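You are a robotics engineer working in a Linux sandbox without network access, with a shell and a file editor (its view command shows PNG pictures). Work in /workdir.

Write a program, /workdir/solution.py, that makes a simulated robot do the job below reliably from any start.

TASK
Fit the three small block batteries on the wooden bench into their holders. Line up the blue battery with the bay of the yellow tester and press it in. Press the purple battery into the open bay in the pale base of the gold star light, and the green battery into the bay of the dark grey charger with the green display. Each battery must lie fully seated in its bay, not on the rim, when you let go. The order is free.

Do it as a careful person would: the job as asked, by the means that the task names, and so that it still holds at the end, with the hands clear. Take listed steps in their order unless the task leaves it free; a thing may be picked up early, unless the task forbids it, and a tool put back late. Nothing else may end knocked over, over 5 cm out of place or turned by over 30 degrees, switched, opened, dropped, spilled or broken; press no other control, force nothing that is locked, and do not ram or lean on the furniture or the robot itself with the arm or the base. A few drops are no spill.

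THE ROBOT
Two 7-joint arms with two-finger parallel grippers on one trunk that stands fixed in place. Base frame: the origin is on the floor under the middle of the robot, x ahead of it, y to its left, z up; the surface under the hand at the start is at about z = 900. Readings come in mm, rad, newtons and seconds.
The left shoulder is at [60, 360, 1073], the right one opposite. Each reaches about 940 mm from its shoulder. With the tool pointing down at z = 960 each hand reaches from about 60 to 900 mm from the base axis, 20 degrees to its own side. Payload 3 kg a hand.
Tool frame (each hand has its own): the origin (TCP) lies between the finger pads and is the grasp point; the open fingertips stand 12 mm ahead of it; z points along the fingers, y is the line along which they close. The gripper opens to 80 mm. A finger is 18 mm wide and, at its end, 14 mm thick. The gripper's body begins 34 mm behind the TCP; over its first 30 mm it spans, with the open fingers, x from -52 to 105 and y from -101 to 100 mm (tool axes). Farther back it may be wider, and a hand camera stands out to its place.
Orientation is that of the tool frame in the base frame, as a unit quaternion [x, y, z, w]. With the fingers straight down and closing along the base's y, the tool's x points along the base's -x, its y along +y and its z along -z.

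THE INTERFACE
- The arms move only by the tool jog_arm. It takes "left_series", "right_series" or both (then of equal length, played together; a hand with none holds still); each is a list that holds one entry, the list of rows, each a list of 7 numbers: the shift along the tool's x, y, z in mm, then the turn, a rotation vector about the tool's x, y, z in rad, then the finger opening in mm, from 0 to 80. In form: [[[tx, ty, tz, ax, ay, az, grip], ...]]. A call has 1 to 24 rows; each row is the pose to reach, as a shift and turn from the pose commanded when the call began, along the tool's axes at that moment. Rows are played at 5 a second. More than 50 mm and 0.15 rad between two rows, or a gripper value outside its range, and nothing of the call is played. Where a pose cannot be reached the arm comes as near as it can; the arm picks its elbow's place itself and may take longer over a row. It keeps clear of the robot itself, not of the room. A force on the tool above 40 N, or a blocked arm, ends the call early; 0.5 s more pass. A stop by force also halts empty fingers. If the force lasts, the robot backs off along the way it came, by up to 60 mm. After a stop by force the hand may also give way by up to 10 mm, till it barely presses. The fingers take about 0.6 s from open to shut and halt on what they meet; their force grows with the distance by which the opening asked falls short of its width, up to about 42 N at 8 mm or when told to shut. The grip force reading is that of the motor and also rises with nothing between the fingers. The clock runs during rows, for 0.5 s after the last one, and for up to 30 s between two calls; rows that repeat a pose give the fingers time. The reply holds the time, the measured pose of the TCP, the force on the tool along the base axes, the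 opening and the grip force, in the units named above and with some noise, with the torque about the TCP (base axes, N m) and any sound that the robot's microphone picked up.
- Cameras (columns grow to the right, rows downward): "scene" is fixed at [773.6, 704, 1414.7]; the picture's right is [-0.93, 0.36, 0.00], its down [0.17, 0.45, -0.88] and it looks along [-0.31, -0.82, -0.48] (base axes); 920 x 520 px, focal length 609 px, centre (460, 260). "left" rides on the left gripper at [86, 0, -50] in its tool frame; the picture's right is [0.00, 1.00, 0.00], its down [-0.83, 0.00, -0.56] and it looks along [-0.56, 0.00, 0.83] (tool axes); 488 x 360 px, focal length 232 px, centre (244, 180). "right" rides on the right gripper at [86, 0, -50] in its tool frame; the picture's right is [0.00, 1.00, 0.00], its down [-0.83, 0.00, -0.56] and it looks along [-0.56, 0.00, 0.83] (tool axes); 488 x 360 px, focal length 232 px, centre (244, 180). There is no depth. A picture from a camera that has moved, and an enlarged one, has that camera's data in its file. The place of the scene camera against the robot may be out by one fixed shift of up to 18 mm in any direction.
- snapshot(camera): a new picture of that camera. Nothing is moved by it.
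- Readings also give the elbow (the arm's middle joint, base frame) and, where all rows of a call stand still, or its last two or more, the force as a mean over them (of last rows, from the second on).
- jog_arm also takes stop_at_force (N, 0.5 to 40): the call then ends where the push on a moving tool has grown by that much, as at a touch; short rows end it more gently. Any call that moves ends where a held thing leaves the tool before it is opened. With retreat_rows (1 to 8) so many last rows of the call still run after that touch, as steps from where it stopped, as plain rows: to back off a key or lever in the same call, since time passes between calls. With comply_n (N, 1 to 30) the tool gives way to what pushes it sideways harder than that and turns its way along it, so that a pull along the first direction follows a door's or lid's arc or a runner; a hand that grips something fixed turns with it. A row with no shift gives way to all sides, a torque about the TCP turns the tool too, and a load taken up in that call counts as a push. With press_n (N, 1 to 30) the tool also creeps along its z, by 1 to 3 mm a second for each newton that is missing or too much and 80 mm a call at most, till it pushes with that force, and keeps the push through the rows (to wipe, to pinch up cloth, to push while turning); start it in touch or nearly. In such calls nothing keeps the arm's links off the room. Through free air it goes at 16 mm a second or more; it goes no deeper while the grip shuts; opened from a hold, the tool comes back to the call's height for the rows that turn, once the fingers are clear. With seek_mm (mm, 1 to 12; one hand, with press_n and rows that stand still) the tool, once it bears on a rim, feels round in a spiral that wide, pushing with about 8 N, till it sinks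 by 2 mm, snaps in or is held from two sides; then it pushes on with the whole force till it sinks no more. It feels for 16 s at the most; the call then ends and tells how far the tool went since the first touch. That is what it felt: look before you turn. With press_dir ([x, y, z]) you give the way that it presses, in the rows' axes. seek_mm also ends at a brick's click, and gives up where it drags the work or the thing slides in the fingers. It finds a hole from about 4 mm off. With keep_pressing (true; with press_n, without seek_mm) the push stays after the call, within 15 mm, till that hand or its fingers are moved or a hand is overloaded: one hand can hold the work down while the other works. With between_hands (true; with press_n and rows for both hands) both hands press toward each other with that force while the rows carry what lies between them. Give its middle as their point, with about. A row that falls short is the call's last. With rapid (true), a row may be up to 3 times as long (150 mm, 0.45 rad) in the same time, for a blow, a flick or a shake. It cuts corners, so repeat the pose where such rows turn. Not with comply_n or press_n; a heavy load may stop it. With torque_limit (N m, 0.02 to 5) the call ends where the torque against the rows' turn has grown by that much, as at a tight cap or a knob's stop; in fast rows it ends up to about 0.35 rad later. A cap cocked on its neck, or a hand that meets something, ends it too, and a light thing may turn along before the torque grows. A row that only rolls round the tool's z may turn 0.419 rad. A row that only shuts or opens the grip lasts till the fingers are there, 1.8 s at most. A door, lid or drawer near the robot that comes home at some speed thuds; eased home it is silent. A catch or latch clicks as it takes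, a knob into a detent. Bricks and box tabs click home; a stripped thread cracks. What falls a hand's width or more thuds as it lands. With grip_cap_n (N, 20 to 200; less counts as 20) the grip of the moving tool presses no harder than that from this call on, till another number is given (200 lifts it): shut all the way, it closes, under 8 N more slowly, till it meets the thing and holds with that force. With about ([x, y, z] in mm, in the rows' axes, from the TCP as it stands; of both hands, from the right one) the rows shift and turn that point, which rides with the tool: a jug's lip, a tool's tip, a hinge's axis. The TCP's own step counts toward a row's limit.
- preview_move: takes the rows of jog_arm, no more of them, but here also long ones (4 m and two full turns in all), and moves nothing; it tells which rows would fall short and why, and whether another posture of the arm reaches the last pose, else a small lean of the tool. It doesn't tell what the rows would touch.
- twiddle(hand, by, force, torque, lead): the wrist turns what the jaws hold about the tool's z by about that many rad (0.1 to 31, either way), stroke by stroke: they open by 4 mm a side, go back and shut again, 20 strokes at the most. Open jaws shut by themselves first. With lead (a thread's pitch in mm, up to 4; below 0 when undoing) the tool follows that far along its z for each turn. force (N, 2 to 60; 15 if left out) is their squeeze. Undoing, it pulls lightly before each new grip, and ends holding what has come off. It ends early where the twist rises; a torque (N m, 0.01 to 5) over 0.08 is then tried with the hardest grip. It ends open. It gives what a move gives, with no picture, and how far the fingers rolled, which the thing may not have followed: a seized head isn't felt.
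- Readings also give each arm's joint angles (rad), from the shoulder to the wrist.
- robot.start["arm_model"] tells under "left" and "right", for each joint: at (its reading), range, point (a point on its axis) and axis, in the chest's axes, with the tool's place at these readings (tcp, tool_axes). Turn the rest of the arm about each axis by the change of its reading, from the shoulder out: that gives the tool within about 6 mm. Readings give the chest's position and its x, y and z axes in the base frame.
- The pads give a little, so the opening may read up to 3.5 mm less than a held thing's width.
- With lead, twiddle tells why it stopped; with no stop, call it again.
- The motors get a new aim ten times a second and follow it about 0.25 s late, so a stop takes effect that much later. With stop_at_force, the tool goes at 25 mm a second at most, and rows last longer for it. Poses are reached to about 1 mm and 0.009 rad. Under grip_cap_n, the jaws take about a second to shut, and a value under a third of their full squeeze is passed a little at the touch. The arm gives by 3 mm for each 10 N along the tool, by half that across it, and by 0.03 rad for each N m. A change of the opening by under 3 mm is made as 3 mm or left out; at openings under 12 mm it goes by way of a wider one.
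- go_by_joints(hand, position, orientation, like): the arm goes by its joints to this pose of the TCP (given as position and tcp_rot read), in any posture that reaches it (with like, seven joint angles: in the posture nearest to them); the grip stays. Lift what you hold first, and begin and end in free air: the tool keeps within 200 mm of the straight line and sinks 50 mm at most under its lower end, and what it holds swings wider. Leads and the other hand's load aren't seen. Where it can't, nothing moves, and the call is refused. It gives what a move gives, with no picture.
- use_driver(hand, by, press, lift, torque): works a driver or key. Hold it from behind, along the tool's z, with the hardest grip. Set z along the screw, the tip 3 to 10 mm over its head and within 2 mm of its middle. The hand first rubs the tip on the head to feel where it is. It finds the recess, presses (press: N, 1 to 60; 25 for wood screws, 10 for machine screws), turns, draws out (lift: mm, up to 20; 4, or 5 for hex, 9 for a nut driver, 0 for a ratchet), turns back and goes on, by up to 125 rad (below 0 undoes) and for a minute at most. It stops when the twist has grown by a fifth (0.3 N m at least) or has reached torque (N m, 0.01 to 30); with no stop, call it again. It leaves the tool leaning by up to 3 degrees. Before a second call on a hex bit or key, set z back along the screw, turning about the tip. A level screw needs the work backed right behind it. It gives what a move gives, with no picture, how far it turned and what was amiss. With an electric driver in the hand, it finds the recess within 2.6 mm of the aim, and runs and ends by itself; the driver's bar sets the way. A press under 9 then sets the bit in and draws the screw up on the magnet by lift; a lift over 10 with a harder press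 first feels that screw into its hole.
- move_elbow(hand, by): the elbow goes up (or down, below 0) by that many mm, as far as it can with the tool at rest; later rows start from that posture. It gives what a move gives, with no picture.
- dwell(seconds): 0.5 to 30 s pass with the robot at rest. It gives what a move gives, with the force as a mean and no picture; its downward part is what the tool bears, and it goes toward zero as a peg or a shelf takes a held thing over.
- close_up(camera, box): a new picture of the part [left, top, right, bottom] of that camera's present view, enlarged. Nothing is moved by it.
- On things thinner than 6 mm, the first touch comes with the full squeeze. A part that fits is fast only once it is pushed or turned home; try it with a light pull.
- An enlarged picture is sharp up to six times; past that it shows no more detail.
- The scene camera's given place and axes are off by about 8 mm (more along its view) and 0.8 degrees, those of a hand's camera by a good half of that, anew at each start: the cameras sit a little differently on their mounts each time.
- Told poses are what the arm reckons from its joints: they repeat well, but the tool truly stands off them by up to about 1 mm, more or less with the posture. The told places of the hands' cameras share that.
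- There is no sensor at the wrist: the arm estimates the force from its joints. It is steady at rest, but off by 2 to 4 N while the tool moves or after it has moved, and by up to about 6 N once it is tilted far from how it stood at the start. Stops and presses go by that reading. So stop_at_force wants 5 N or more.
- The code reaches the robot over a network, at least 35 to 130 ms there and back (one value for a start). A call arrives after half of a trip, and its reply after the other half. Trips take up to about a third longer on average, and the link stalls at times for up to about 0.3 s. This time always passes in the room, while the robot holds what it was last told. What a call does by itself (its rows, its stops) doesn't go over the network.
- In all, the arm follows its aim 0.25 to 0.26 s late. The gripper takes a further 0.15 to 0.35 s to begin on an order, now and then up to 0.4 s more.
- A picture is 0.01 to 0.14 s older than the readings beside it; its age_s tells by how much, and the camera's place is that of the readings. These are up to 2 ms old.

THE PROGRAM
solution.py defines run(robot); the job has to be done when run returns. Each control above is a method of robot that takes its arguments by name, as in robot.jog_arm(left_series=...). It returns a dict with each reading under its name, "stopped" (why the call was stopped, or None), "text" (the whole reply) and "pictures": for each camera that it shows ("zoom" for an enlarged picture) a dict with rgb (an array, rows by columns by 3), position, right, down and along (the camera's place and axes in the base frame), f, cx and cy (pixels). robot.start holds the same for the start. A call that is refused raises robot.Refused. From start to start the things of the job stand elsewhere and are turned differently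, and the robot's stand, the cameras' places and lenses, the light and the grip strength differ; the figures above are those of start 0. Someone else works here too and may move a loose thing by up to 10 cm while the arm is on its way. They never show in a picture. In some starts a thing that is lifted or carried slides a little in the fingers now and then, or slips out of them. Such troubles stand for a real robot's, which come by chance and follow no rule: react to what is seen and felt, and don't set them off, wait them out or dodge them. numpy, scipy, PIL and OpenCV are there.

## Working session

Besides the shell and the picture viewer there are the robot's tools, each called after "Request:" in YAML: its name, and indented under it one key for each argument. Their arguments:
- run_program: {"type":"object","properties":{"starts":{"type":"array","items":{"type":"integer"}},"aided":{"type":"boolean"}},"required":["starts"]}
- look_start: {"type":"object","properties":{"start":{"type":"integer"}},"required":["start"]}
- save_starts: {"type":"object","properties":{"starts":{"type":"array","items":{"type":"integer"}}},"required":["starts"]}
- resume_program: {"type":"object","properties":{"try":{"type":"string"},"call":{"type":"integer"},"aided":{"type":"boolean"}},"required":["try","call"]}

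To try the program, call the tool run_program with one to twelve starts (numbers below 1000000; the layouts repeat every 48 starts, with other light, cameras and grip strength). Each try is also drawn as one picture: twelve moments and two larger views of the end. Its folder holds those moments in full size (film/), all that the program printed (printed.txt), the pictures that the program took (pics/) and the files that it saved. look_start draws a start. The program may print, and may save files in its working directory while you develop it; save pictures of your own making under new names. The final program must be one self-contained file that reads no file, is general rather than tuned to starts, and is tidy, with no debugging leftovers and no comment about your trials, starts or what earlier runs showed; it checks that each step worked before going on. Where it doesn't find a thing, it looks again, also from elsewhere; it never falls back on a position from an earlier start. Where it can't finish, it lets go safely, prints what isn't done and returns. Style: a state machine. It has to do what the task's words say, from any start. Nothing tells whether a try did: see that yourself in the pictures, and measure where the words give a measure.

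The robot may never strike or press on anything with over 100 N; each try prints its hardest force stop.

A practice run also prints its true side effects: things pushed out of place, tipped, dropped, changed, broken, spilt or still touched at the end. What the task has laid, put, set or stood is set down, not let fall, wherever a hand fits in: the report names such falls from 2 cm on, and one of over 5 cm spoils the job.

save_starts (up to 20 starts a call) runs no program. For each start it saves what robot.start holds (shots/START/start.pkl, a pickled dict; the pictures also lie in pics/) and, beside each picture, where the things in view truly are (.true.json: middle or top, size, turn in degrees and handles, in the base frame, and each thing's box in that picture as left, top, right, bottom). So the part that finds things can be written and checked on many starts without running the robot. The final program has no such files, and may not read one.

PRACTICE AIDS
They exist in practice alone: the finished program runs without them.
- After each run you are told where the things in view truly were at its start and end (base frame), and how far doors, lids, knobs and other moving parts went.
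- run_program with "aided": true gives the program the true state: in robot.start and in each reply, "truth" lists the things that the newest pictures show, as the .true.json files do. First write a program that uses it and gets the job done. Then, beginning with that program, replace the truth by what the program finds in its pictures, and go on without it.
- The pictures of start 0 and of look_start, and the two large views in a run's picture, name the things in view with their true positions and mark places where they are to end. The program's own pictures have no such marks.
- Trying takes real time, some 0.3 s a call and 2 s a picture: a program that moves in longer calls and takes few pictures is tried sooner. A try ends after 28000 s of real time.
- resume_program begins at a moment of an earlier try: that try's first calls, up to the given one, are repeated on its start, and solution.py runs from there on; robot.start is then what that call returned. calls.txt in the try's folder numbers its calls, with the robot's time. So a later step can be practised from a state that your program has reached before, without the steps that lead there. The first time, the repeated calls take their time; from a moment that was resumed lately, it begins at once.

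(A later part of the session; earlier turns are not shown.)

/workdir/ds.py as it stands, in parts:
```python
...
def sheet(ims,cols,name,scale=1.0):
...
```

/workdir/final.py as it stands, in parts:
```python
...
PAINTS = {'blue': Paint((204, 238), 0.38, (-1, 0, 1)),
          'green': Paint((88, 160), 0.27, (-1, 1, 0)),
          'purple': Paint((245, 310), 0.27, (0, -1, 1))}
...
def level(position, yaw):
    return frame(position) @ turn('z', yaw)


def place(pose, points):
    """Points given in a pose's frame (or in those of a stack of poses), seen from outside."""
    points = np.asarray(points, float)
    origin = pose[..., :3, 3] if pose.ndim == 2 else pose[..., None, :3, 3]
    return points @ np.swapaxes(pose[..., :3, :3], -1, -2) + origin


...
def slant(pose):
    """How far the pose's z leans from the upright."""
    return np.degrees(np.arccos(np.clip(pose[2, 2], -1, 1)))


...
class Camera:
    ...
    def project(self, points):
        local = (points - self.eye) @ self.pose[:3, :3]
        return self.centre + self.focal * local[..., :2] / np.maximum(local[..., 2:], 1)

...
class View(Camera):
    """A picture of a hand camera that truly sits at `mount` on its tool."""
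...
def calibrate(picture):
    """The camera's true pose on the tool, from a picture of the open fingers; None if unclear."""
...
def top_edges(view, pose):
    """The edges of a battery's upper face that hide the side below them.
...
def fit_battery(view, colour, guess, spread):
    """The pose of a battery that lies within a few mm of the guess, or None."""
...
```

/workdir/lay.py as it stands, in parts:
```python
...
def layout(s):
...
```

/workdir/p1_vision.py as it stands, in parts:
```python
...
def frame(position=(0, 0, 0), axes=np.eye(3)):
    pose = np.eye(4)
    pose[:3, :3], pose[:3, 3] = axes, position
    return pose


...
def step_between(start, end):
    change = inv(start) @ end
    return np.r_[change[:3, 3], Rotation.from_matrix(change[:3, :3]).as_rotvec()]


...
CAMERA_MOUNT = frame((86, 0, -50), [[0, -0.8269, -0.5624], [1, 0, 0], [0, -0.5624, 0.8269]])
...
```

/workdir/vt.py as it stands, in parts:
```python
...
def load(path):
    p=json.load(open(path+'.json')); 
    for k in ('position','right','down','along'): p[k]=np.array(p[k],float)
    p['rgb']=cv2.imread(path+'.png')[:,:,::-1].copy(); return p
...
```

```bash
cd /workdir && cat dev_tail.py build.sh t16.py ds.py && ls runs | tail -20
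```

```text
# ======== development only
import time as _time, traceback as _tb
np.set_printoptions(precision=1, suppress=True, linewidth=200)
def log(*a):
    with open('log.txt', 'a') as f: print(*a, file=f)
def _p(P): return None if P is None else '%s yaw %.1f sl %.1f' % (P[:3, 3], heading(P), slant(P))
def _wrap_state(name):
    f = getattr(Job, name)
    def g(self):
        t = _time.process_time(); log('==', name, self.colour, self.hand.side, self.hand.stance)
        try: r = f(self)
        except Hindered as e: log('   HINDERED', repr(e)); raise
        except Exception: log('CRASH', _tb.format_exc()); raise
        if name == 'plan' and self.grip: log('   grip', self.grip.hand.side, self.grip[1:], 'for_bay', self.for_bay, 'cpu %.1f' % (_time.process_time() - t))
        if name == 'pick_up': log('   width', self.hand.width, self.hand.squeeze)
        return r
    g.__name__ = name; setattr(Job, name, g)
for _n in STATES: _wrap_state(_n)
def _wrap_fn(name, show):
    f = globals()[name]
    def g(*a):
        r = f(*a); show(a, r); return r
    globals()[name] = g
def _show_bat(a, r):
    s = '' if r is None else 'h %.1f' % (a[0].tool[2, 3] - tip_drop(np.degrees(np.arctan2(a[0].tool[2, 0], -a[0].tool[2, 2]))) - underside(r))
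    log('   bat', _p(r), s, '' if r is not None else 'guess ' + _p(a[2]))
_wrap_fn('fit_battery', _show_bat)
_wrap_fn('fit_bay', lambda a, r: log('   bay', _p(r), '' if r is not None else 'guess ' + _p(a[1])))
_wrap_fn('calibrate', lambda a, r: log('   cal', None if r is None else step_between(CAMERA_MOUNT, r)[:3]))
_wrap_fn('is_seated', lambda a, r: log('   seated', r, place(inv(a[1]), a[0][:3, 3]) - SEAT))
_call = Hand.call
def _call2(self, control, steps, **o):
    r = _call(self, control, steps, **o)
    if 'fall short' in r['text']: log('   PREVIEW', r['text'][:230].replace('\n', ' '))
    elif r.get('stopped') or 'out of reach' in r['text']: log('   STOP', r.get('stopped'), r.get(self.side + '_position'), r.get(self.side + '_force'), r.get(self.side + '_gripper_width'), r['text'][:160].replace('\n', ' '))
    elif 'press_n' in o: log('   press', r[self.side + '_position'], r[self.side + '_force'], r[self.side + '_gripper_width'])
    return r
Hand.call = _call2
cd /workdir
cat p1_vision.py p2_motion.py p3_job.py > final.py
cp final.py solution.py
if [ "$1" != final ]; then
python - >> solution.py <<'P'
import re
s=open('p3_job.py').read(); s=s[s.index('# ---- states'):s.index('# ---- looking')]
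print('STATES =',re.findall(r'def (\w+)\(self\)',s))
P
cat dev_tail.py $1 >> solution.py; fi
python -c "import solution"
# offline planning over all layouts
import pickle,time,sys
from final import *
from lay import layout
np.set_printoptions(precision=0,suppress=True,linewidth=190)
class R: pass
for s in range(48):
    r=R(); r.start=pickle.load(open(f'shots/{s}/start.pkl','rb')); J=Job(r); th,b=layout(s)
    for c,n in(('blue','battery tester bay'),('green','battery charger bay'),('purple','star light battery bay')):
        J.bays[c]=level(np.add(th[n]['top'],(0,0,.7)),th[n]['yaw']); J.batteries[c]=level([*b[c]['centre'][:2],908.25],b[c]['yaw'])@frame((-1.8,0,0))
    out=[]; t=time.time()
    for h in J.hands: h.reaches=lambda w:True; h.stance=h.rest
    for c in HOLDERS:
        J.colour=c; B=J.batteries[c]; J.hand=J.hand_for(B[:3,3]); res='NONE'
        for k,(g,spot) in enumerate(islice(chain([(g,None) for g in J.bay_grips(B)],J.lay_out_plans(B)),12)):
            if J.can_do(g,spot):
                st=grip_stance(g,B); cl=clearance(st,hand_points(grip_opening(g)),J.obstacles())
                res='direct' if spot is None else '%s%s a%d t%d h%.0f g%.0f c%.0f l%.0f'%('#%d '%k if k else '',g.hand.side[0],g.axis,g.tilt,g.height,g.gap,cl,g.hand.leeway(raised(st,30)))
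                if spot is not None:
                    E=tool_pose(spot)@inv(tool_pose(st))@B; o=place(inv(J.bays[c]),E[:3,3])
                    if not J.bay_grips(E): res+=' AGAIN'
                break
        out.append('%-34s'%res); J.batteries[c]=J.bays[c]@frame(SEAT)
    print('%2d'%s,''.join(out),round(time.time()-t,1))
import pickle,glob,numpy as np,cv2
def sets(pat='runs/012_start*'):
    for d in sorted(glob.glob('/workdir/'+pat)):
        yield d.split('start')[-1],pickle.load(open(d+'/data.pkl','rb'))
def sheet(ims,cols,name,scale=1.0):
    ims=[cv2.resize(i,None,fx=scale,fy=scale,interpolation=cv2.INTER_AREA) for i in ims]
    h=max(i.shape[0] for i in ims); w=max(i.shape[1] for i in ims); rows=(len(ims)+cols-1)//cols
    M=np.zeros((rows*h,cols*w,3),np.uint8)
    for k,i in enumerate(ims):
        if i.ndim==2: i=np.dstack([i]*3)
        M[(k//cols)*h:(k//cols)*h+i.shape[0],(k%cols)*w:(k%cols)*w+i.shape[1]]=i
    cv2.imwrite('/workdir/v/'+name,M[:,:,::-1])
006_start47
007_start47
008_start47
009_start47
010_start47
011_start13
012_start50
012_start53
012_start56
012_start59
012_start62
012_start64
012_start69
012_start71
012_start73
012_start81
012_start87
012_start93
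013_start97
013_start99
```

```bash
cd /workdir && cat runs/013_start99/log.txt | cut -c1-220 | head -150
```

```text
== survey None left [ 490.2  177.7 1168.1  180.    -0. ]
   cal [ -2.1  -1.5 -10.9]
   bay [904.3 201.7 933.8] yaw -89.8 sl 0.0 
   bay [881.3  -6.3 936.6] yaw -89.8 sl 0.0 
   cal [1.5 0.2 8.1]
   bay [ 892.4 -294.3  925.6] yaw -90.3 sl 0.0 
== choose None right [ 690.3 -259.6 1130.4    0.1   42.1]
== locate blue right [ 690.3 -259.6 1130.4    0.1   42.1]
   bat [697.9 293.3 908.9] yaw -2.8 sl 0.2 h 134.2 
== plan blue left [ 669.2  296.2 1049.9   -6.2   41.8]
   grip left (np.int64(0), -1, 0, 3, 7) for_bay False cpu 0.4
== approach blue left [ 669.2  296.2 1049.9   -6.2   41.8]
   bat [697.1 292.2 909. ] yaw -3.1 sl 0.4 h 33.2 
== pick_up blue left [699.1 292.1 915.8 266.9   0. ]
   width 47.5 25.1
== lay_out blue left [699.1 292.1 915.8 266.9   0. ]
== set_down blue left [704.4 198.6 927.3 180.2   0. ]
== withdraw blue left [704.4 198.6 914.2 180.2   0. ]
== locate blue left [ 704.4  198.6 1000.   180.2    0. ]
   bay None guess [857.2  27.2 932.7] yaw -2.0 sl 0.0
   bat [707.1 200.2 909.5] yaw 90.5 sl 0.2 h 134.1 
== plan blue left [ 675.5  206.9 1050.3  -14.2   42. ]
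   grip left (0, 1, 42, 11.7, 7) for_bay True cpu 0.0
== approach blue left [ 675.5  206.9 1050.3  -14.2   42. ]
   bat [706.8 200.4 908.6] yaw -89.6 sl 0.1 h 42.4 
   bat [706.4 200.5 907.9] yaw -89.6 sl 0.1 h 12.6 
   bat [706.4 200.4 907.8] yaw -89.5 sl 0.3 h 11.7 
== pick_up blue left [707.  200.4 926.3   0.6  42. ]
   width 43.2 25.6
== carry blue left [707.  200.4 926.3   0.6  42. ]
   bay [903.7 201.9 932.2] yaw -89.8 sl 0.0 
== line_up blue left [779.7 203.7 976.6   0.2  42. ]
   bay [904.2 201.7 930.9] yaw -90.0 sl 0.0 
   bat [868.4 203.6 954.6] yaw -89.3 sl 1.1 h 13.0 
== insert blue left [869.8 203.7 974.3   0.2  42. ]
   press [905.9, 202.7, 956.9] [0.3, -2.4, 12.0] 43.2
   bat [901.7 203.1 936.9] yaw -89.8 sl 1.4 h 13.3 
   seated True [ 0.6 -2.4 -2.3]
== check blue left [906.4 203.1 986.9  -0.3  42.4]
   bat [905.2 203.3 938.5] yaw -90.0 sl 3.8 h 43.1 
   seated True [ 0.4  1.  -0.7]
== choose blue left [873.8 201.6 988.3  -0.2  41.4]
== locate green left [873.8 201.6 988.3  -0.2  41.4]
   bat [ 644.7 -193.7  909.1] yaw 170.7 sl 0.2 h 134.4 
== plan green right [ 616.2 -201.6 1050.3   15.8   42. ]
   grip right (np.int64(1), 1, 0, 3, 7) for_bay False cpu 0.4
== approach green right [ 616.2 -201.6 1050.3   15.8   42. ]
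   bat [ 645.3 -194.5  907.7] yaw -9.5 sl 0.3 h 33.8 
== pick_up green right [ 645.3 -194.5  914.6 -189.5    0. ]
   width 25.4 25.4
== lay_out green right [ 645.3 -194.5  914.6 -189.5    0. ]
== set_down green right [ 801.4 -136.   927.2 -182.     0. ]
== withdraw green right [ 801.4 -136.   914.1 -182.     0. ]
== locate green right [ 801.4 -136.  1000.  -182.     0. ]
   STOP None [558.3, -208.2, 1050.6] [0.4, -0.7, 0.9] 80.0 clock: 136.7 left_position: [498.5, 419.3, 1148.3] left_tcp_rot: [0.933, 0.002, 0.36, -0.002] left_force: [-0.8, -0.5, 2.4] left_wrist_torque: [0.09, 0.19, 0.21
   HINDERED Hindered('fell short')
== recover green right [ 558.3 -208.2 1050.6   13.5   41. ]
== withdraw green right [ 558.3 -208.2 1050.6   13.5   41. ]
== locate green right [ 558.3 -208.2 1050.6   13.5   41. ]
   bay [880.8 -10.9 934.8] yaw -90.2 sl 0.0 
   bat [ 801.1 -135.8  908.9] yaw -1.8 sl 0.1 h 135.0 
== plan green right [ 772.9 -144.2 1050.6   17.    42. ]
   grip right (np.int64(1), -1, 0, 3, 7) for_bay False cpu 0.4
== approach green right [ 772.9 -144.2 1050.6   17.    42. ]
   bat [ 799.7 -136.2  907.9] yaw -1.9 sl 0.2 h 33.5 
== pick_up green right [ 799.7 -136.2  914.7   -1.9    0. ]
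   width 25.4 25.0
== lay_out green right [ 799.7 -136.2  914.7   -1.9    0. ]
== set_down green right [715.8 -10.3 927.2 -90.2   0. ]
== withdraw green right [715.8 -10.3 914.1 -90.2   0. ]
== locate green right [ 715.8  -10.3 1000.   -90.2    0. ]
   bat [716.1 -11.1 908.9] yaw 89.7 sl 0.1 h 134.6 
== plan green right [ 689.5  -24.3 1050.3   27.9   42. ]
   grip right (0, 1, 42, 11.7, 7) for_bay True cpu 0.0
== approach green right [ 689.5  -24.3 1050.3   27.9   42. ]
   bat [716.3 -11.3 908.8] yaw -90.3 sl 0.1 h 41.9 
   bat [716.2 -11.8 908.3] yaw -90.3 sl 0.2 h 12.5 
   bat [716.3 -11.7 908.4] yaw -90.3 sl 0.3 h 11.5 
== pick_up green right [716.  -12.  926.6  -0.3  42. ]
   width 43.2 25.1
== carry green right [716.  -12.  926.6  -0.3  42. ]
   bay [879.9 -10.1 933.8] yaw -90.3 sl 0.0 
== line_up green right [755.9  -7.9 976.7  -0.3  42.1]
   bay [880.5  -9.9 933.2] yaw -90.3 sl 0.0 
   bat [844.6  -8.3 957.4] yaw -90.1 sl 1.2 h 12.4 
== insert green right [845.9  -8.3 976.6  -0.3  41.6]
   STOP stopped in row 11 (right hand): the force on the tool changed by as much as was asked; the commanded pose now lies on the row's line, as far along as the tool got [881.2, -7.2, 967.5] [-0.6, -0.4, 3.0] 43.2 clock
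== line_up green right [881.2  -7.2 976.7  -0.3  42.3]
   bay [880.9 -10.  933.4] yaw -90.3 sl 0.0 
   bat [847.5  -8.6 957.9] yaw -90.8 sl 1.2 h 11.9 
== insert green right [848.5  -8.8 976.6  -0.6  42. ]
   STOP stopped in row 11 (right hand): the force on the tool changed by as much as was asked; the commanded pose now lies on the row's line, as far along as the tool got [881.8, -6.4, 967.3] [-0.1, -0.5, 3.8] 43.2 clock
== line_up green right [881.8  -6.4 976.3   0.   41.9]
   bay [880.6 -10.  933.4] yaw -90.1 sl 0.0 
   bat [847.2  -8.  957.6] yaw -90.0 sl 1.0 h 12.3 
== insert green right [848.3  -8.1 976.7  -0.   42. ]
   press [881.9, -8.2, 961.0] [-0.9, 0.1, 11.3] 42.9
   bat [880.9  -8.5 940.5] yaw -90.1 sl 1.6 h 14.1 
   seated True [ 0.4  0.4 -1.1]
== check green right [881.9  -8.5 991.4   0.   42.5]
   bat [881.5  -8.5 941.5] yaw -90.1 sl 2.7 h 42.3 
   seated True [ 0.4  0.9 -0.2]
== choose green right [850.2 -10.5 990.6  -0.3  41.7]
== locate purple right [850.2 -10.5 990.6  -0.3  41.7]
   bat [ 666.2 -450.8  910.2] yaw 95.0 sl 0.1 h 135.1 
== plan purple right [ 636.2 -445.1 1052.    -8.5   42. ]
   grip right (np.int64(1), -1, 0, 3, 7) for_bay False cpu 0.4
== approach purple right [ 636.2 -445.1 1052.    -8.5   42. ]
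   bat [ 665.7 -451.3  908.4] yaw 94.9 sl 0.2 h 33.9 
== pick_up purple right [ 665.7 -451.3  915.3 -265.1    0. ]
   width 25.4 24.5
== lay_out purple right [ 665.7 -451.3  915.3 -265.1    0. ]
== set_down purple right [ 727.4 -293.6  927.2  -90.3    0. ]
== withdraw purple right [ 727.4 -293.6  914.1  -90.3    0. ]
== locate purple right [ 727.4 -293.6 1000.   -90.3    0. ]
   bat [ 728.  -292.5  909.9] yaw 89.7 sl 0.2 h 134.2 
== plan purple right [ 697.6 -296.5 1050.9    5.4   41.8]
   grip right (0, 1, 42, 11.7, 7) for_bay True cpu 0.0
== approach purple right [ 697.6 -296.5 1050.9    5.4   41.8]
   bat [ 728.2 -292.9  909.4] yaw -90.3 sl 0.2 h 41.9 
   bat [ 727.8 -292.8  908.8] yaw -90.1 sl 0.1 h 12.8 
   bat [ 727.8 -293.1  908.7] yaw -90.2 sl 0.2 h 11.5 
== pick_up purple right [ 728.4 -293.2  927.    -0.1   42. ]
   width 43.2 24.1
== carry purple right [ 728.4 -293.2  927.    -0.1   42. ]
   bay [ 892.8 -295.2  923.9] yaw -90.3 sl 0.0 
== line_up purple right [ 768.1 -291.1  967.9   -0.1   42.3]
   bay [ 893.3 -294.9  923.3] yaw -90.2 sl 0.0 
   bat [ 856.9 -293.8  947.2] yaw -90.4 sl 1.4 h 12.3 
== insert purple right [ 857.9 -293.8  966.2   -0.2   42. ]
   press [895.4, -292.7, 949.4] [-2.0, 0.3, 11.4] 43.2
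   bat [ 895.1 -293.7  932.7] yaw -90.2 sl 0.7 h 10.2 
   seated True [0.8 1.8 1.2]
== check purple right [ 895.1 -293.1  979.7   -0.2   42.2]
   bat [ 893.7 -292.9  930.9] yaw -90.2 sl 6.8 h 43.5 
   seated False [ 0.   0.4 -0.6]
== plan purple right [ 862.8 -295.2  981.2   -0.2   41.9]
   grip right (np.int64(0), -1, -20, 3, 7) for_bay False cpu 0.2
== approach purple right [ 862.8 -295.2  981.2   -0.2   41.9]
   bat [ 895.4 -293.3  931.7] yaw -91.0 sl 5.5 h 31.6 
== pick_up purple right [ 895.3 -295.3  940.9 -181.   -20. ]
   width 60.8 0.0
== withdraw purple right [ 895.3 -295.3  940.9 -181.   -20. ]
== locate purple right [ 895.3 -295.3 1000.  -181.   -20. ]
   bat [ 894.4 -292.3  930.6] yaw 89.7 sl 0.5 h 112.4 
== check purple right [ 865.1 -295.5 1049.8    4.5   42.1]
   bat [ 895.3 -292.1  931.1] yaw -90.4 sl 6.0 h 47.9 
   seated False [-0.9  2.  -0.5]
== plan purple right [ 863.7 -294.5  985.7    0.1   42. ]
   grip right (np.int64(0), -1, -20, 3, 7) for_bay False cpu 0.2
```

```bash
cd /workdir && ls runs/013_start99/pics | grep png | tr '\n' ' '; echo; ls runs/013_start97/pics | grep png | tr '\n' ' '; echo; cut -c1-200 runs/013_start97/log.txt | tail -75
```

```text
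000_left.png 000_right.png 000_scene.png 007_left.png 008_zoom.png 009_zoom.png 013_right.png 014_zoom.png 018_left.png 019_zoom.png 026_zoom.png 042_left.png 043_zoom.png 044_zoom.png 048_zoom.png 052_zoom.png 054_zoom.png 058_zoom.png 060_zoom.png 066_zoom.png 071_zoom.png 075_right.png 076_zoom.png 081_zoom.png 100_right.png 101_zoom.png 102_zoom.png 105_zoom.png 121_right.png 122_zoom.png 125_zoom.png 129_zoom.png 131_zoom.png 134_zoom.png 136_zoom.png 142_zoom.png 147_zoom.png 153_zoom.png 157_zoom.png 161_right.png 162_zoom.png 168_zoom.png 183_right.png 184_zoom.png 188_zoom.png 191_zoom.png 193_zoom.png 196_zoom.png 198_zoom.png 204_zoom.png 208_zoom.png 215_zoom.png 226_right.png 227_zoom.png 229_zoom.png 236_zoom.png 245_right.png 246_zoom.png 248_zoom.png 255_zoom.png 266_right.png 267_zoom.png 269_zoom.png 275_zoom.png 286_right.png 287_zoom.png 289_zoom.png 292_right.png 293_zoom.png 295_zoom.png 299_right.png 300_zoom.png 302_zoom.png 305_right.png 306_zoom.png 308_zoom.png 311_right.png 312_zoom.png 314_zoom.png 317_right.png 318_zoom.png 320_zoom.png 324_right.png 325_zoom.png 327_zoom.png 330_right.png 331_zoom.png 333_zoom.png 336_right.png 337_zoom.png 339_zoom.png 342_right.png 343_zoom.png 345_zoom.png 348_right.png 349_zoom.png 352_zoom.png 355_left.png 356_zoom.png 358_zoom.png 361_right.png 362_zoom.png 364_zoom.png 
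000_left.png 000_right.png 000_scene.png 007_left.png 008_zoom.png 009_zoom.png 013_right.png 014_zoom.png 015_zoom.png 019_left.png 020_zoom.png 027_zoom.png 042_left.png 043_zoom.png 047_zoom.png 051_zoom.png 053_zoom.png 057_zoom.png 059_zoom.png 065_zoom.png 072_left.png 073_zoom.png 076_zoom.png 080_right.png 081_zoom.png 087_zoom.png 091_zoom.png 093_zoom.png 097_zoom.png 099_zoom.png 105_zoom.png 109_zoom.png 113_right.png 114_zoom.png 117_zoom.png 121_zoom.png 123_zoom.png 127_zoom.png 129_zoom.png 135_zoom.png 139_zoom.png 143_left.png 144_zoom.png 146_zoom.png 150_zoom.png 155_left.png 156_zoom.png 158_zoom.png 161_left.png 162_zoom.png 164_zoom.png 
   bat [853.3 251.8 937.6] yaw 90.0 sl 0.5 h 106.5 
== check blue left [ 819.5  256.2 1050.8   -7.8   42.1]
   bat [853.4 252.3 937.7] yaw -90.0 sl 4.1 h 47.5 
   seated True [ 0.3  1.5 -0.6]
== choose blue left [821.5 250.2 992.    0.   42. ]
== locate green left [821.5 250.2 992.    0.   42. ]
   bat [714.2 -56.6 908.1] yaw 114.1 sl 0.5 h 134.4 
== plan green right [ 686.4  -67.9 1049.3   24.8   42. ]
   grip left (0, 1, 42, 11.7, 7) for_bay True cpu 0.0
== approach green left [ 500.  420. 1150.    0.   42.]
   bat [714.3 -57.1 908. ] yaw -65.8 sl 0.5 h 42.4 
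   bat [714.  -56.9 907.4] yaw -65.8 sl 0.4 h 12.3 
   bat [714.  -57.1 907.3] yaw -65.8 sl 0.2 h 11.2 
== pick_up green left [714.5 -57.4 925.3  24.1  41.9]
   width 42.9 38.5
== carry green left [714.5 -57.4 925.3  24.1  41.9]
   bay [828.   40.2 932.5] yaw -90.0 sl 0.0 
== line_up green left [702.   45.4 975.9  -0.   42.1]
   bay [829.2  40.3 932.2] yaw -90.2 sl 0.0 
   bat [794.2  41.9 956. ] yaw -89.8 sl 2.4 h 12.3 
== insert green left [794.9  41.9 975.   -0.   42.1]
   press [831.0, 41.8, 965.1] [1.0, -0.4, 4.9] 42.9
   bat [828.6  42.  940.1] yaw -90.5 sl 2.8 h 11.5 
   seated True [ 0.3 -0.6 -0.4]
== check green left [829.1  42.  988.4  -0.5  42.1]
   bat [828.9  41.4 940. ] yaw -90.4 sl 1.9 h 47.4 
   seated True [ 0.9 -0.3 -0.5]
== choose green left [799.   41.  994.2  -0.   42. ]
== locate purple left [799.   41.  994.2  -0.   42. ]
   bat [815.5 -82.5 911.1] yaw 109.5 sl 0.2 h 132.4 
== plan purple right [ 787.1  -90.1 1050.3   20.5   42. ]
   grip right (0, 1, 42, 11.7, 7) for_bay True cpu 0.0
== approach purple right [ 787.1  -90.1 1050.3   20.5   42. ]
   bat [816.2 -82.7 909.3] yaw -70.6 sl 0.2 h 43.1 
   bat [816.2 -82.4 908.4] yaw -70.5 sl 0.0 h 13.2 
   bat [815.9 -82.7 908.1] yaw -70.5 sl 0.1 h 11.2 
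== pick_up purple right [816.2 -83.  926.1  19.4  42.1]
   width 42.9 38.9
== carry purple right [816.2 -83.  926.1  19.4  42.1]
   bay [ 841.8 -244.4  922.9] yaw -90.0 sl 0.0 
== line_up purple right [ 716.6 -242.1  967.1    0.1   42. ]
   bay [ 842.5 -244.5  923. ] yaw -90.1 sl 0.0 
   bat [ 807.2 -242.5  945.1] yaw -90.2 sl 1.7 h 12.4 
== insert purple right [ 807.7 -242.7  964.3   -0.4   41.9]
   press [844.5, -242.6, 949.1] [-0.6, 0.6, 11.3] 42.9
   bat [ 844.5 -243.   932.6] yaw -90.3 sl 1.9 h 10.0 
   seated True [0.6 2.  1.3]
== check purple right [ 843.9 -242.3  979.4   -0.3   42.3]
   bat [ 842.9 -241.9  931.1] yaw -90.2 sl 2.7 h 42.0 
   seated True [-0.5  0.4 -0.1]
== choose purple right [ 811.8 -244.6  979.8   -0.3   41.9]
== choose purple right [ 811.8 -244.6  979.8   -0.3   41.9]
== locate blue right [ 811.8 -244.6  979.8   -0.3   41.9]
   bat [853.4 251.2 938.3] yaw 90.0 sl 0.4 h 105.1 
== check blue left [ 824.4  256.  1050.2   -8.    41.9]
   bat [854.3 253.2 955.3] yaw -89.9 sl 9.5 h 29.4 
   seated False [-0.6  2.5 16.9]
== plan blue left [821.7 250.9 991.4  -0.2  42.3]
   grip left (np.int64(0), 1, 10, 3, 7) for_bay False cpu 0.2
== approach blue left [821.7 250.9 991.4  -0.2  42.3]
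   bat None  guess [854.3 253.2 955.3] yaw -89.9 sl 9.5
== withdraw blue left [854.6 250.8 993.4   0.4   9.8]
== locate blue left [ 854.6  250.8 1000.     0.4    9.8]
   bat [853.1 251.2 938.5] yaw 89.9 sl 0.6 h 105.2 
== check blue left [ 824.6  257.5 1050.5   -7.7   41.8]
   bat [853.  251.5 937.8] yaw -90.2 sl 1.7 h 46.9 
   seated True [ 1.1  1.1 -0.5]
== choose blue left [822.4 251.3 991.5   0.1  42.2]
== locate green left [822.4 251.3 991.5   0.1  42.2]
   bat [828.8  41.1 941. ] yaw 89.4 sl 0.5 h 102.4 
== check green left [ 801.3   52.  1050.1  -22.5   41.8]
   bat [828.9  41.4 939.8] yaw -90.5 sl 0.7 h 48.0 
   seated True [ 0.8 -0.3 -0.7]
== choose green left [799.4  40.7 994.5  -0.5  41.9]
== finish green left [799.4  40.7 994.5  -0.5  41.9]
```

View /workdir/runs/013_start99/pics/208_zoom.png

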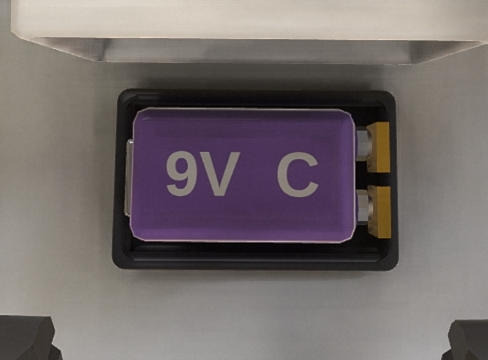

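```bash
cd /workdir && cat > rp.py <<'E'
# helpers: load pictures of a run
import json,glob,numpy as np,cv2,os
from PIL import Image
from final import *
np.set_printoptions(precision=1,suppress=True,linewidth=190)
def pic(d,n):
    f=glob.glob(f'{d}/pics/{n:03d}_*.png')[0]; j=json.load(open(f[:-4]+'.json')); j['rgb']=np.array(Image.open(f).convert('RGB')); return j
def draw(view,pose,edges,im=None,col=(255,0,0)):
    im=np.clip(view.rgb,0,255).astype(np.uint8).copy() if im is None else im
    for e in view.project(place(pose,edges[:,:2])): cv2.line(im,tuple((e[0]*16).astype(int)),tuple((e[1]*16).astype(int)),col,1,cv2.LINE_AA,4)
    return im
E
cat runs/013_start97/pics/146_zoom.json; cat > t17.py <<'E'
from rp import *
from ds import sheet
d='runs/013_start97'; M=calibrate(pic(d,7))
ims=[]
for n in (146,158,76):
    v=View(pic(d,n),M); g=level((853.4,251.2,938.3),-90)
    b=fit_battery(v,'blue',g,[5,5,5,.1,.1,.1]); print(b[:3,3],slant(b))
    ims.append(draw(v,b,top_edges(v,b)))
    im=v.rgb@np.float32(PAINTS['blue'].mix); ims.append(np.clip(im*1.5+60,0,255).astype(np.uint8))
sheet(ims,2,'a.png')
E
python t17.py
```

```text
{"position": [851.6, 250.8, 1086.3], "right": [-0.0036, -1.0, 0.0002], "down": [-0.99, 0.0035, -0.1409], "along": [0.1409, -0.0008, -0.99], "f": 708.8, "cx": 253.2, "cy": 82.4, "age_s": 0.048}[854.3 253.2 955.2] 9.383779281612862
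[853.  251.5 937.8] 1.7331529547780768
[853.3 252.3 937.7] 3.605153607526147
```

View /workdir/v/a.png

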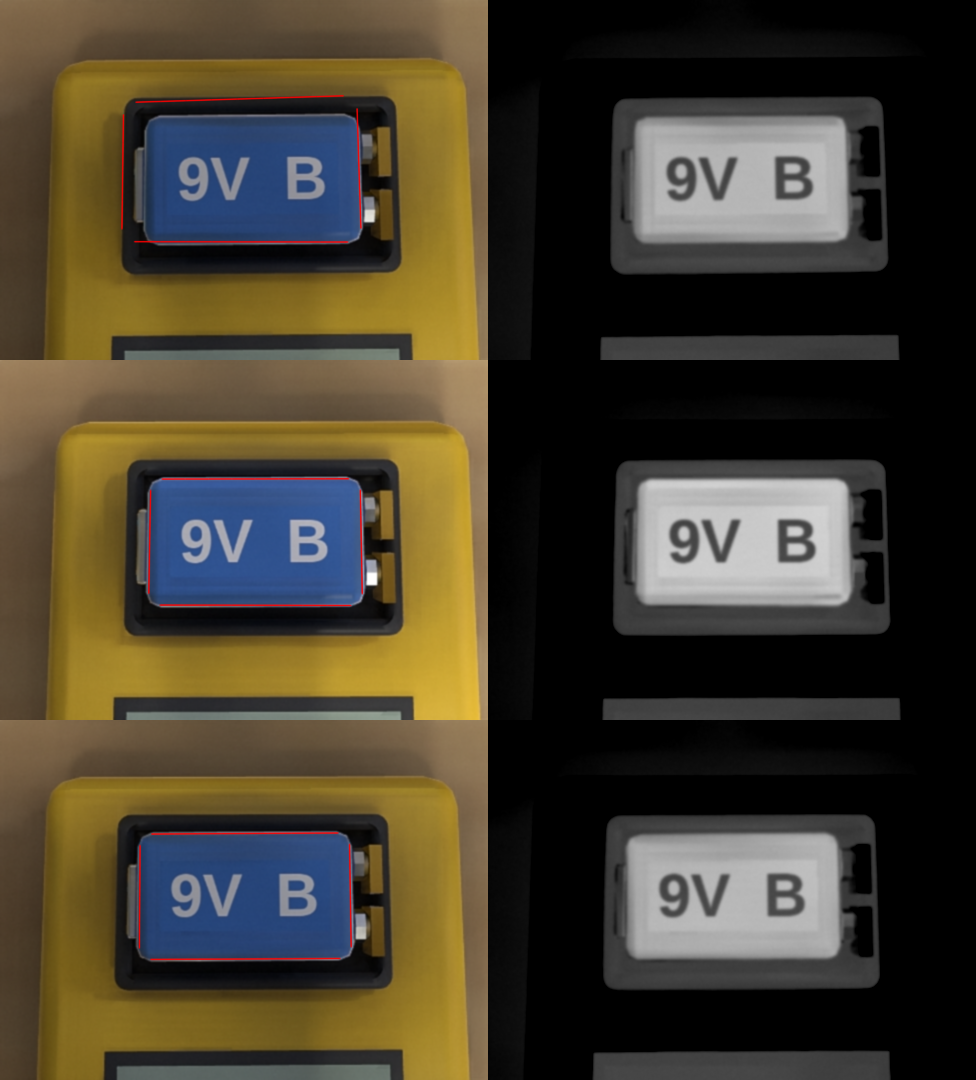

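```bash
cd /workdir && cat lay.py && cat > t18.py <<'E'
import pickle
from rp import *
from lay import layout
np.set_printoptions(precision=2)
for s in range(0,48,6):
    st=pickle.load(open(f'shots/{s}/start.pkl','rb'))
    for side in('left','right'):
        T=frame(st[side+'_position'],Rotation.from_quat(st[side+'_tcp_rot']).as_matrix()); v=View(st['pictures'][side],CAMERA_MOUNT)
        print(s,side,step_between(T,v.tool)*[1,1,1,57,57,57],st['pictures'][side]['f'],end='  ')
    print(st['chest position'])
np.set_printoptions(precision=0)
for s in (10,16,23,33,39,45,7,8,11,27):
    th,b=layout(s); t=np.array(th['battery tester bay']['top'])
    print(s,'tester',t[:2],[(c,np.array(b[c]['centre'][:2])-t[:2],round(b[c]['yaw'])) for c in b])
E
python t18.py; python t16.py
```

```text
import json,numpy as np
def layout(s):
    th={}; bats={}
    for c in ['scene','left','right']:
        t=json.load(open(f'/workdir/shots/{s}/pics/000_{c}.true.json'))['things']
        b=[x for x in t if x['name']=='rechargeable battery']
        if len(b)==3: bats=dict(zip(('blue','purple','green'),b))
        for x in t: th[x['name']]=x
    return th,bats
0 left [-0.09 -0.34 -0.09  0.04  0.01 -0.16] 232.4  0 right [ 0.1  -0.21 -0.4   0.1  -0.   -0.05] 232.4  [0.1, 0.2, 1072.9]
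6 left [ 0.22  0.47 -0.36 -0.05  0.03  0.05] 232.4  6 right [-0.16  0.52 -0.04 -0.03  0.04  0.07] 232.4  [-0.1, -0.1, 1073.0]
12 left [ 0.13  0.42 -0.23  0.   -0.09  0.01] 232.4  12 right [-0.56  0.18 -0.11  0.02 -0.07  0.07] 232.4  [0.0, -0.0, 1073.1]
18 left [ 0.87 -0.35 -0.65  0.05 -0.03  0.01] 232.4  18 right [ 0.67  0.   -0.66  0.04 -0.04 -0.07] 232.4  [-0.1, -0.0, 1073.0]
24 left [ 0.9   0.16 -0.31 -0.01 -0.   -0.03] 232.4  24 right [ 0.49  0.33 -0.03  0.01 -0.02 -0.02] 232.4  [-0.1, -0.1, 1073.0]
30 left [ 0.62  0.59 -0.24  0.1   0.02  0.1 ] 232.4  30 right [-0.3   0.54 -0.6   0.01  0.    0.17] 232.4  [-0.0, -0.1, 1073.0]
36 left [ 0.93  0.02 -0.05 -0.02  0.04 -0.  ] 232.4  36 right [ 0.55  0.25 -0.12 -0.03  0.05 -0.02] 232.4  [0.0, -0.1, 1073.0]
42 left [-0.1  -0.6  -0.3   0.04  0.    0.05] 232.4  42 right [ 0.34 -0.64 -0.44  0.03  0.04 -0.04] 232.4  [0.1, -0.3, 1073.1]
10 tester [853. 200.] [('blue', array([-314., -175.]), 101), ('purple', array([-272., -595.]), -16), ('green', array([ -36., -123.]), -38)]
16 tester [853. 250.] [('blue', array([-304.,  175.]), 92), ('purple', array([   6., -346.]), -26), ('green', array([-300., -142.]), -1)]
23 tester [903. 200.] [('blue', array([ -23., -107.]), 178), ('purple', array([-250., -188.]), -137), ('green', array([-216., -265.]), 149)]
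33 tester [853. 250.] [('blue', array([-275.,  204.]), -8), ('purple', array([-215., -594.]), 57), ('green', array([   6., -307.]), 69)]
39 tester [803. 150.] [('blue', array([  -6., -128.]), 9), ('purple', array([-219., -162.]), 33), ('green', array([-226., -293.]), 38)]
45 tester [853. 250.] [('blue', array([ 15., -95.]), 123), ('purple', array([-305., -341.]), -164), ('green', array([-184., -438.]), 147)]
7 tester [853. 200.] [('blue', array([-239., -124.]), -122), ('purple', array([-107., -461.]), -162), ('green', array([ -73., -332.]), -97)]
8 tester [853. 250.] [('blue', array([-309.,  147.]), 2), ('purple', array([-282., -489.]), 127), ('green', array([ -31., -112.]), -20)]
11 tester [853. 200.] [('blue', array([-44.,  89.]), -165), ('purple', array([-171., -168.]), 168), ('green', array([-218., -357.]), -169)]
27 tester [853. 250.] [('blue', array([-15.,  88.]), -26), ('purple', array([-235., -421.]), 141), ('green', array([-300., -257.]), -143)]
 0 direct                            l a1 t0 h3 g7 c50 l93             r a1 t0 h3 g7 c27 l50              1.1
 1 l a0 t0 h3 g7 c12 l41             direct                            direct                             0.7
 2 l a0 t0 h3 g7 c32 l119            direct                            r a1 t0 h3 g7 c50 l76              1.1
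 3 l a0 t0 h3 g7 c19 l20             r a1 t0 h3 g7 c50 l48             r a1 t0 h3 g7 c50 l37              1.3
 4 l a1 t0 h3 g7 c22 l14             direct                            r a1 t0 h3 g7 c50 l27              0.9
 5 l a0 t0 h3 g7 c50 l148            l a1 t0 h3 g7 c27 l61             r a1 t0 h3 g7 c50 l28              1.7
 6 l a0 t0 h3 g7 c19 l22             r a0 t0 h3 g7 c34 l93             r a1 t0 h3 g7 c50 l132             1.6
 7 direct                            #2 r a0 t10 h3 g7 c10 l48         r a1 t0 h3 g7 c20 l100             0.8
 8 l a0 t0 h3 g7 c50 l25             #7 l a1 t25 h10 g7 c7 l19         r a1 t0 h3 g7 c50 l47              1.5
 9 l a1 t0 h3 g7 c33 l60             direct                            direct                             0.6
10 l a0 t0 h3 g7 c50 l67             NONE                              r a1 t0 h3 g7 c50 l35              1.3
11 #8 l a1 t-5 h10 g4 c6 l58         r a1 t0 h3 g7 c50 l105            r a0 t0 h3 g7 c10 l60              1.7
12 l a0 t0 h3 g7 c19 l51             l a1 t0 h3 g7 c19 l106            r a0 t0 h3 g7 c50 l79              1.5
13 l a0 t0 h3 g7 c17 l40             direct                            direct                             0.5
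14 l a0 t0 h3 g7 c25 l131            direct                            r a1 t0 h3 g7 c22 l15              0.9
15 l a0 t0 h3 g7 c50 l138            r a1 t0 h3 g7 c50 l32             r a1 t0 h3 g7 c50 l79              1.5
16 l a1 t0 h3 g7 c50 l28             l a1 t0 h3 g7 c50 l87             NONE                               1.2
17 direct                            r a1 t0 h3 g7 c32 l91             r a1 t0 h3 g7 c50 l30              1.1
18 l a0 t0 h3 g7 c8 l37              r a0 t0 h3 g7 c17 l45             r a1 t0 h3 g7 c27 l124             1.5
19 r a1 t-5 h3 g7 c20 l101           l a1 t0 h3 g7 c50 l43             r a1 t0 h3 g7 c50 l13              1.6
20 direct                            l a1 t0 h3 g7 c29 l83             r a1 t0 h3 g7 c39 l30              1.1
21 l a0 t0 h3 g7 c45 l154            direct                            r a1 t0 h3 g7 c50 l124             1.1
22 l a0 t0 h3 g7 c41 l147            r a1 t0 h3 g7 c17 l53             r a1 t0 h3 g7 c50 l137             1.3
23 NONE                              r a1 t0 h3 g7 c32 l57             r a1 t0 h3 g7 c50 l93              1.4
24 l a1 t0 h3 g7 c18 l67             l a1 t0 h3 g7 c19 l96             r a1 t0 h3 g7 c47 l28              1.4
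25 l a0 t0 h3 g7 c50 l15             r a1 t0 h3 g7 c50 l56             r a1 t5 h3 g7 c16 l29              1.5
26 l a1 t0 h3 g7 c19 l35             r a1 t0 h3 g7 c47 l54             r a1 t0 h3 g7 c50 l154             1.4
27 #6 l a0 t25 h10 g7 c1 l52         r a1 t0 h3 g7 c35 l114            r a1 t0 h3 g7 c50 l55              1.7
28 l a0 t0 h3 g7 c14 l45             l a0 t-10 h3 g7 c9 l59            direct                             1.0
29 l a0 t0 h3 g7 c35 l95             r a1 t0 h3 g7 c25 l57             r a1 t0 h3 g7 c50 l136             1.6
30 l a0 t0 h3 g7 c19 l29             direct                            direct                             0.5
31 l a1 t0 h3 g7 c50 l24             l a0 t0 h3 g7 c50 l95             r a1 t0 h3 g7 c15 l62              1.4
32 l a1 t0 h3 g7 c39 l37             r a0 t0 h3 g7 c31 l43             r a1 t0 h3 g7 c33 l114             1.6
33 l a0 t0 h3 g7 c50 l41             NONE                              r a0 t0 h3 g7 c50 l78              0.9
34 r a1 t-5 h3 g7 c19 l50            r a1 t0 h3 g7 c32 l48             r a1 t0 h3 g7 c50 l128             1.5
35 l a0 t0 h3 g7 c15 l157            direct                            r a1 t0 h3 g7 c50 l140             0.9
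36 direct                            direct                            r a0 t0 h3 g7 c44 l77              0.6
37 l a0 t0 h3 g7 c50 l70             l a0 t0 h3 g7 c17 l43             r a0 t0 h3 g7 c21 l88              1.6
38 l a0 t0 h3 g7 c19 l106            l a0 t0 h3 g7 c50 l85             r a0 t0 h3 g7 c17 l92              1.3
39 NONE                              r a0 t0 h3 g7 c24 l38             r a1 t0 h3 g7 c37 l112             1.6
40 l a1 t0 h3 g7 c32 l50             l a0 t-5 h3 g7 c27 l52            direct                             1.1
41 l a0 t0 h3 g7 c17 l95             direct                            r a0 t0 h3 g7 c50 l95              1.0
42 l a0 t0 h3 g7 c50 l134            r a1 t0 h3 g7 c17 l18             direct                             1.1
43 l a1 t-5 h3 g7 c48 l89            l a1 t0 h3 g7 c19 l82             r a1 t0 h3 g7 c50 l88              1.4
44 l a1 t0 h3 g7 c19 l24             l a0 t0 h3 g7 c50 l42             r a1 t-5 h3 g7 c8 l41              1.6
45 NONE                              r a1 t0 h3 g7 c50 l64             r a1 t0 h3 g7 c50 l100             1.3
46 l a0 t0 h3 g7 c19 l128            r a1 t0 h3 g7 c50 l30             r a0 t0 h3 g7 c50 l74              1.5
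47 direct                            l a1 t0 h3 g7 c50 l23             r a1 t0 h3 g7 c50 l53              1.0
```

```bash
cd /workdir && sed -n 92,100p runs/013_start99/calls.txt | cut -c1-400; ls runs/013_start99; python -c "
import json
t=json.load(open('shots/10/pics/000_scene.true.json'))
for x in t['things']: print({k:v for k,v in x.items() if k!='box'})
print([k for k in t])"
```

```text
92 160.9 s jog_arm
93 162.7 s jog_arm
94 164.0 s jog_arm
95 165.2 s jog_arm
96 168.3 s jog_arm
97 171.0 s jog_arm
98 171.1 s snapshot
99 172.3 s close_up
100 172.4 s preview_move
calls.txt
film
film.png
log.txt
pics
printed.txt
solution.py
{'name': 'rechargeable battery', 'centre': [539.0, 25.0, 908.0], 'size': [48.0, 26.0, 17.0], 'yaw': 101.0, 'tilt': 0, 'foot_top_z': [900.0, 917.0]}
{'name': 'battery tester bay', 'top': [853.0, 200.0, 930.0], 'size': [54.0, 32.0], 'yaw': -90.0}
{'name': 'rechargeable battery', 'centre': [581.0, -395.0, 908.0], 'size': [48.0, 26.0, 17.0], 'yaw': -16.0, 'tilt': 0, 'foot_top_z': [900.0, 917.0]}
{'name': 'star light battery bay', 'top': [843.0, -295.0, 922.0], 'size': [54.0, 32.0], 'yaw': -90.0}
{'name': 'rechargeable battery', 'centre': [817.0, 77.0, 908.0], 'size': [48.0, 26.0, 17.0], 'yaw': -38.0, 'tilt': 0, 'foot_top_z': [900.0, 917.0]}
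{'name': 'battery charger bay', 'top': [830.0, -10.0, 932.0], 'size': [54.0, 32.0], 'yaw': -90.0}
{'name': 'battery tester test key', 'centre': [762.0, 200.0, 931.0], 'handles': [[762.0, 200.0, 934.0]], 'moves': 'slides', 'axis': [0.0, 0.0, -1.0], 'now': -0.0, 'shut_open': [0.0, 2.0]}
{'name': 'battery tester', 'centre': [808.0, 200.0, 921.0], 'size': [100.0, 150.0, 42.0], 'yaw': -90.0, 'tilt': 0, 'foot_top_z': [900.0, 942.0]}
{'name': 'bubble wand wheel', 'centre': [873.0, 520.0, 1060.0], 'moves': 'turns', 'axis': [1.0, 0.0, 0.0], 'pivot': [873.0, 520.0, 1060.0], 'now': 0.0, 'shut_open': [0.0, 360.0]}
{'name': 'bubble machine power switch', 'centre': [938.0, 460.0, 1103.0], 'handles': [[938.0, 460.0, 1106.0]], 'moves': 'slides', 'axis': [0.0, 0.0, -1.0], 'now': -0.0, 'shut_open': [0.0, 2.0]}
{'name': 'bubble mix beaker', 'centre': [618.0, 600.0, 970.0], 'size': [76.0, 74.0, 140.0], 'yaw': 180.0, 'tilt': 0, 'foot_top_z': [900.0, 1040.0]}
{'name': 'hire bench first drawer', 'centre': [701.0, 392.0, 797.0], 'handles': [[506.0, 392.0, 815.0]], 'moves': 'slides', 'axis': [-1.0, 0.0, 0.0], 'now': 0.0, 'shut_open': [0.0, 320.0]}
{'name': 'bubble feed cup', 'centre': [843.0, 520.0, 951.0], 'size': [80.0, 78.0, 85.0], 'yaw': 180.0, 'tilt': 0, 'foot_top_z': [908.0, 993.0]}
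{'name': 'battery charger', 'centre': [810.0, -10.0, 922.0], 'size': [100.0, 120.0, 44.0], 'yaw': -90.0, 'tilt': 0, 'foot_top_z': [900.0, 944.0]}
{'name': 'bubble machine', 'centre': [898.0, 520.0, 1000.0], 'size': [200.0, 200.0, 200.0], 'yaw': -90.0, 'tilt': 0, 'foot_top_z': [900.0, 1100.0]}
['time_s', 'things']
```

```bash
cd /workdir && cat > t19.py <<'E'
from rp import *
from ds import sheet
ims=[np.array(Image.open(f'shots/{s}/pics/000_scene.png').convert('RGB'))[150:480,60:620] for s in (10,16,23,33,39,45)]
sheet(ims,2,'a.png')
E
python t19.py
```

```text
(no output)
```

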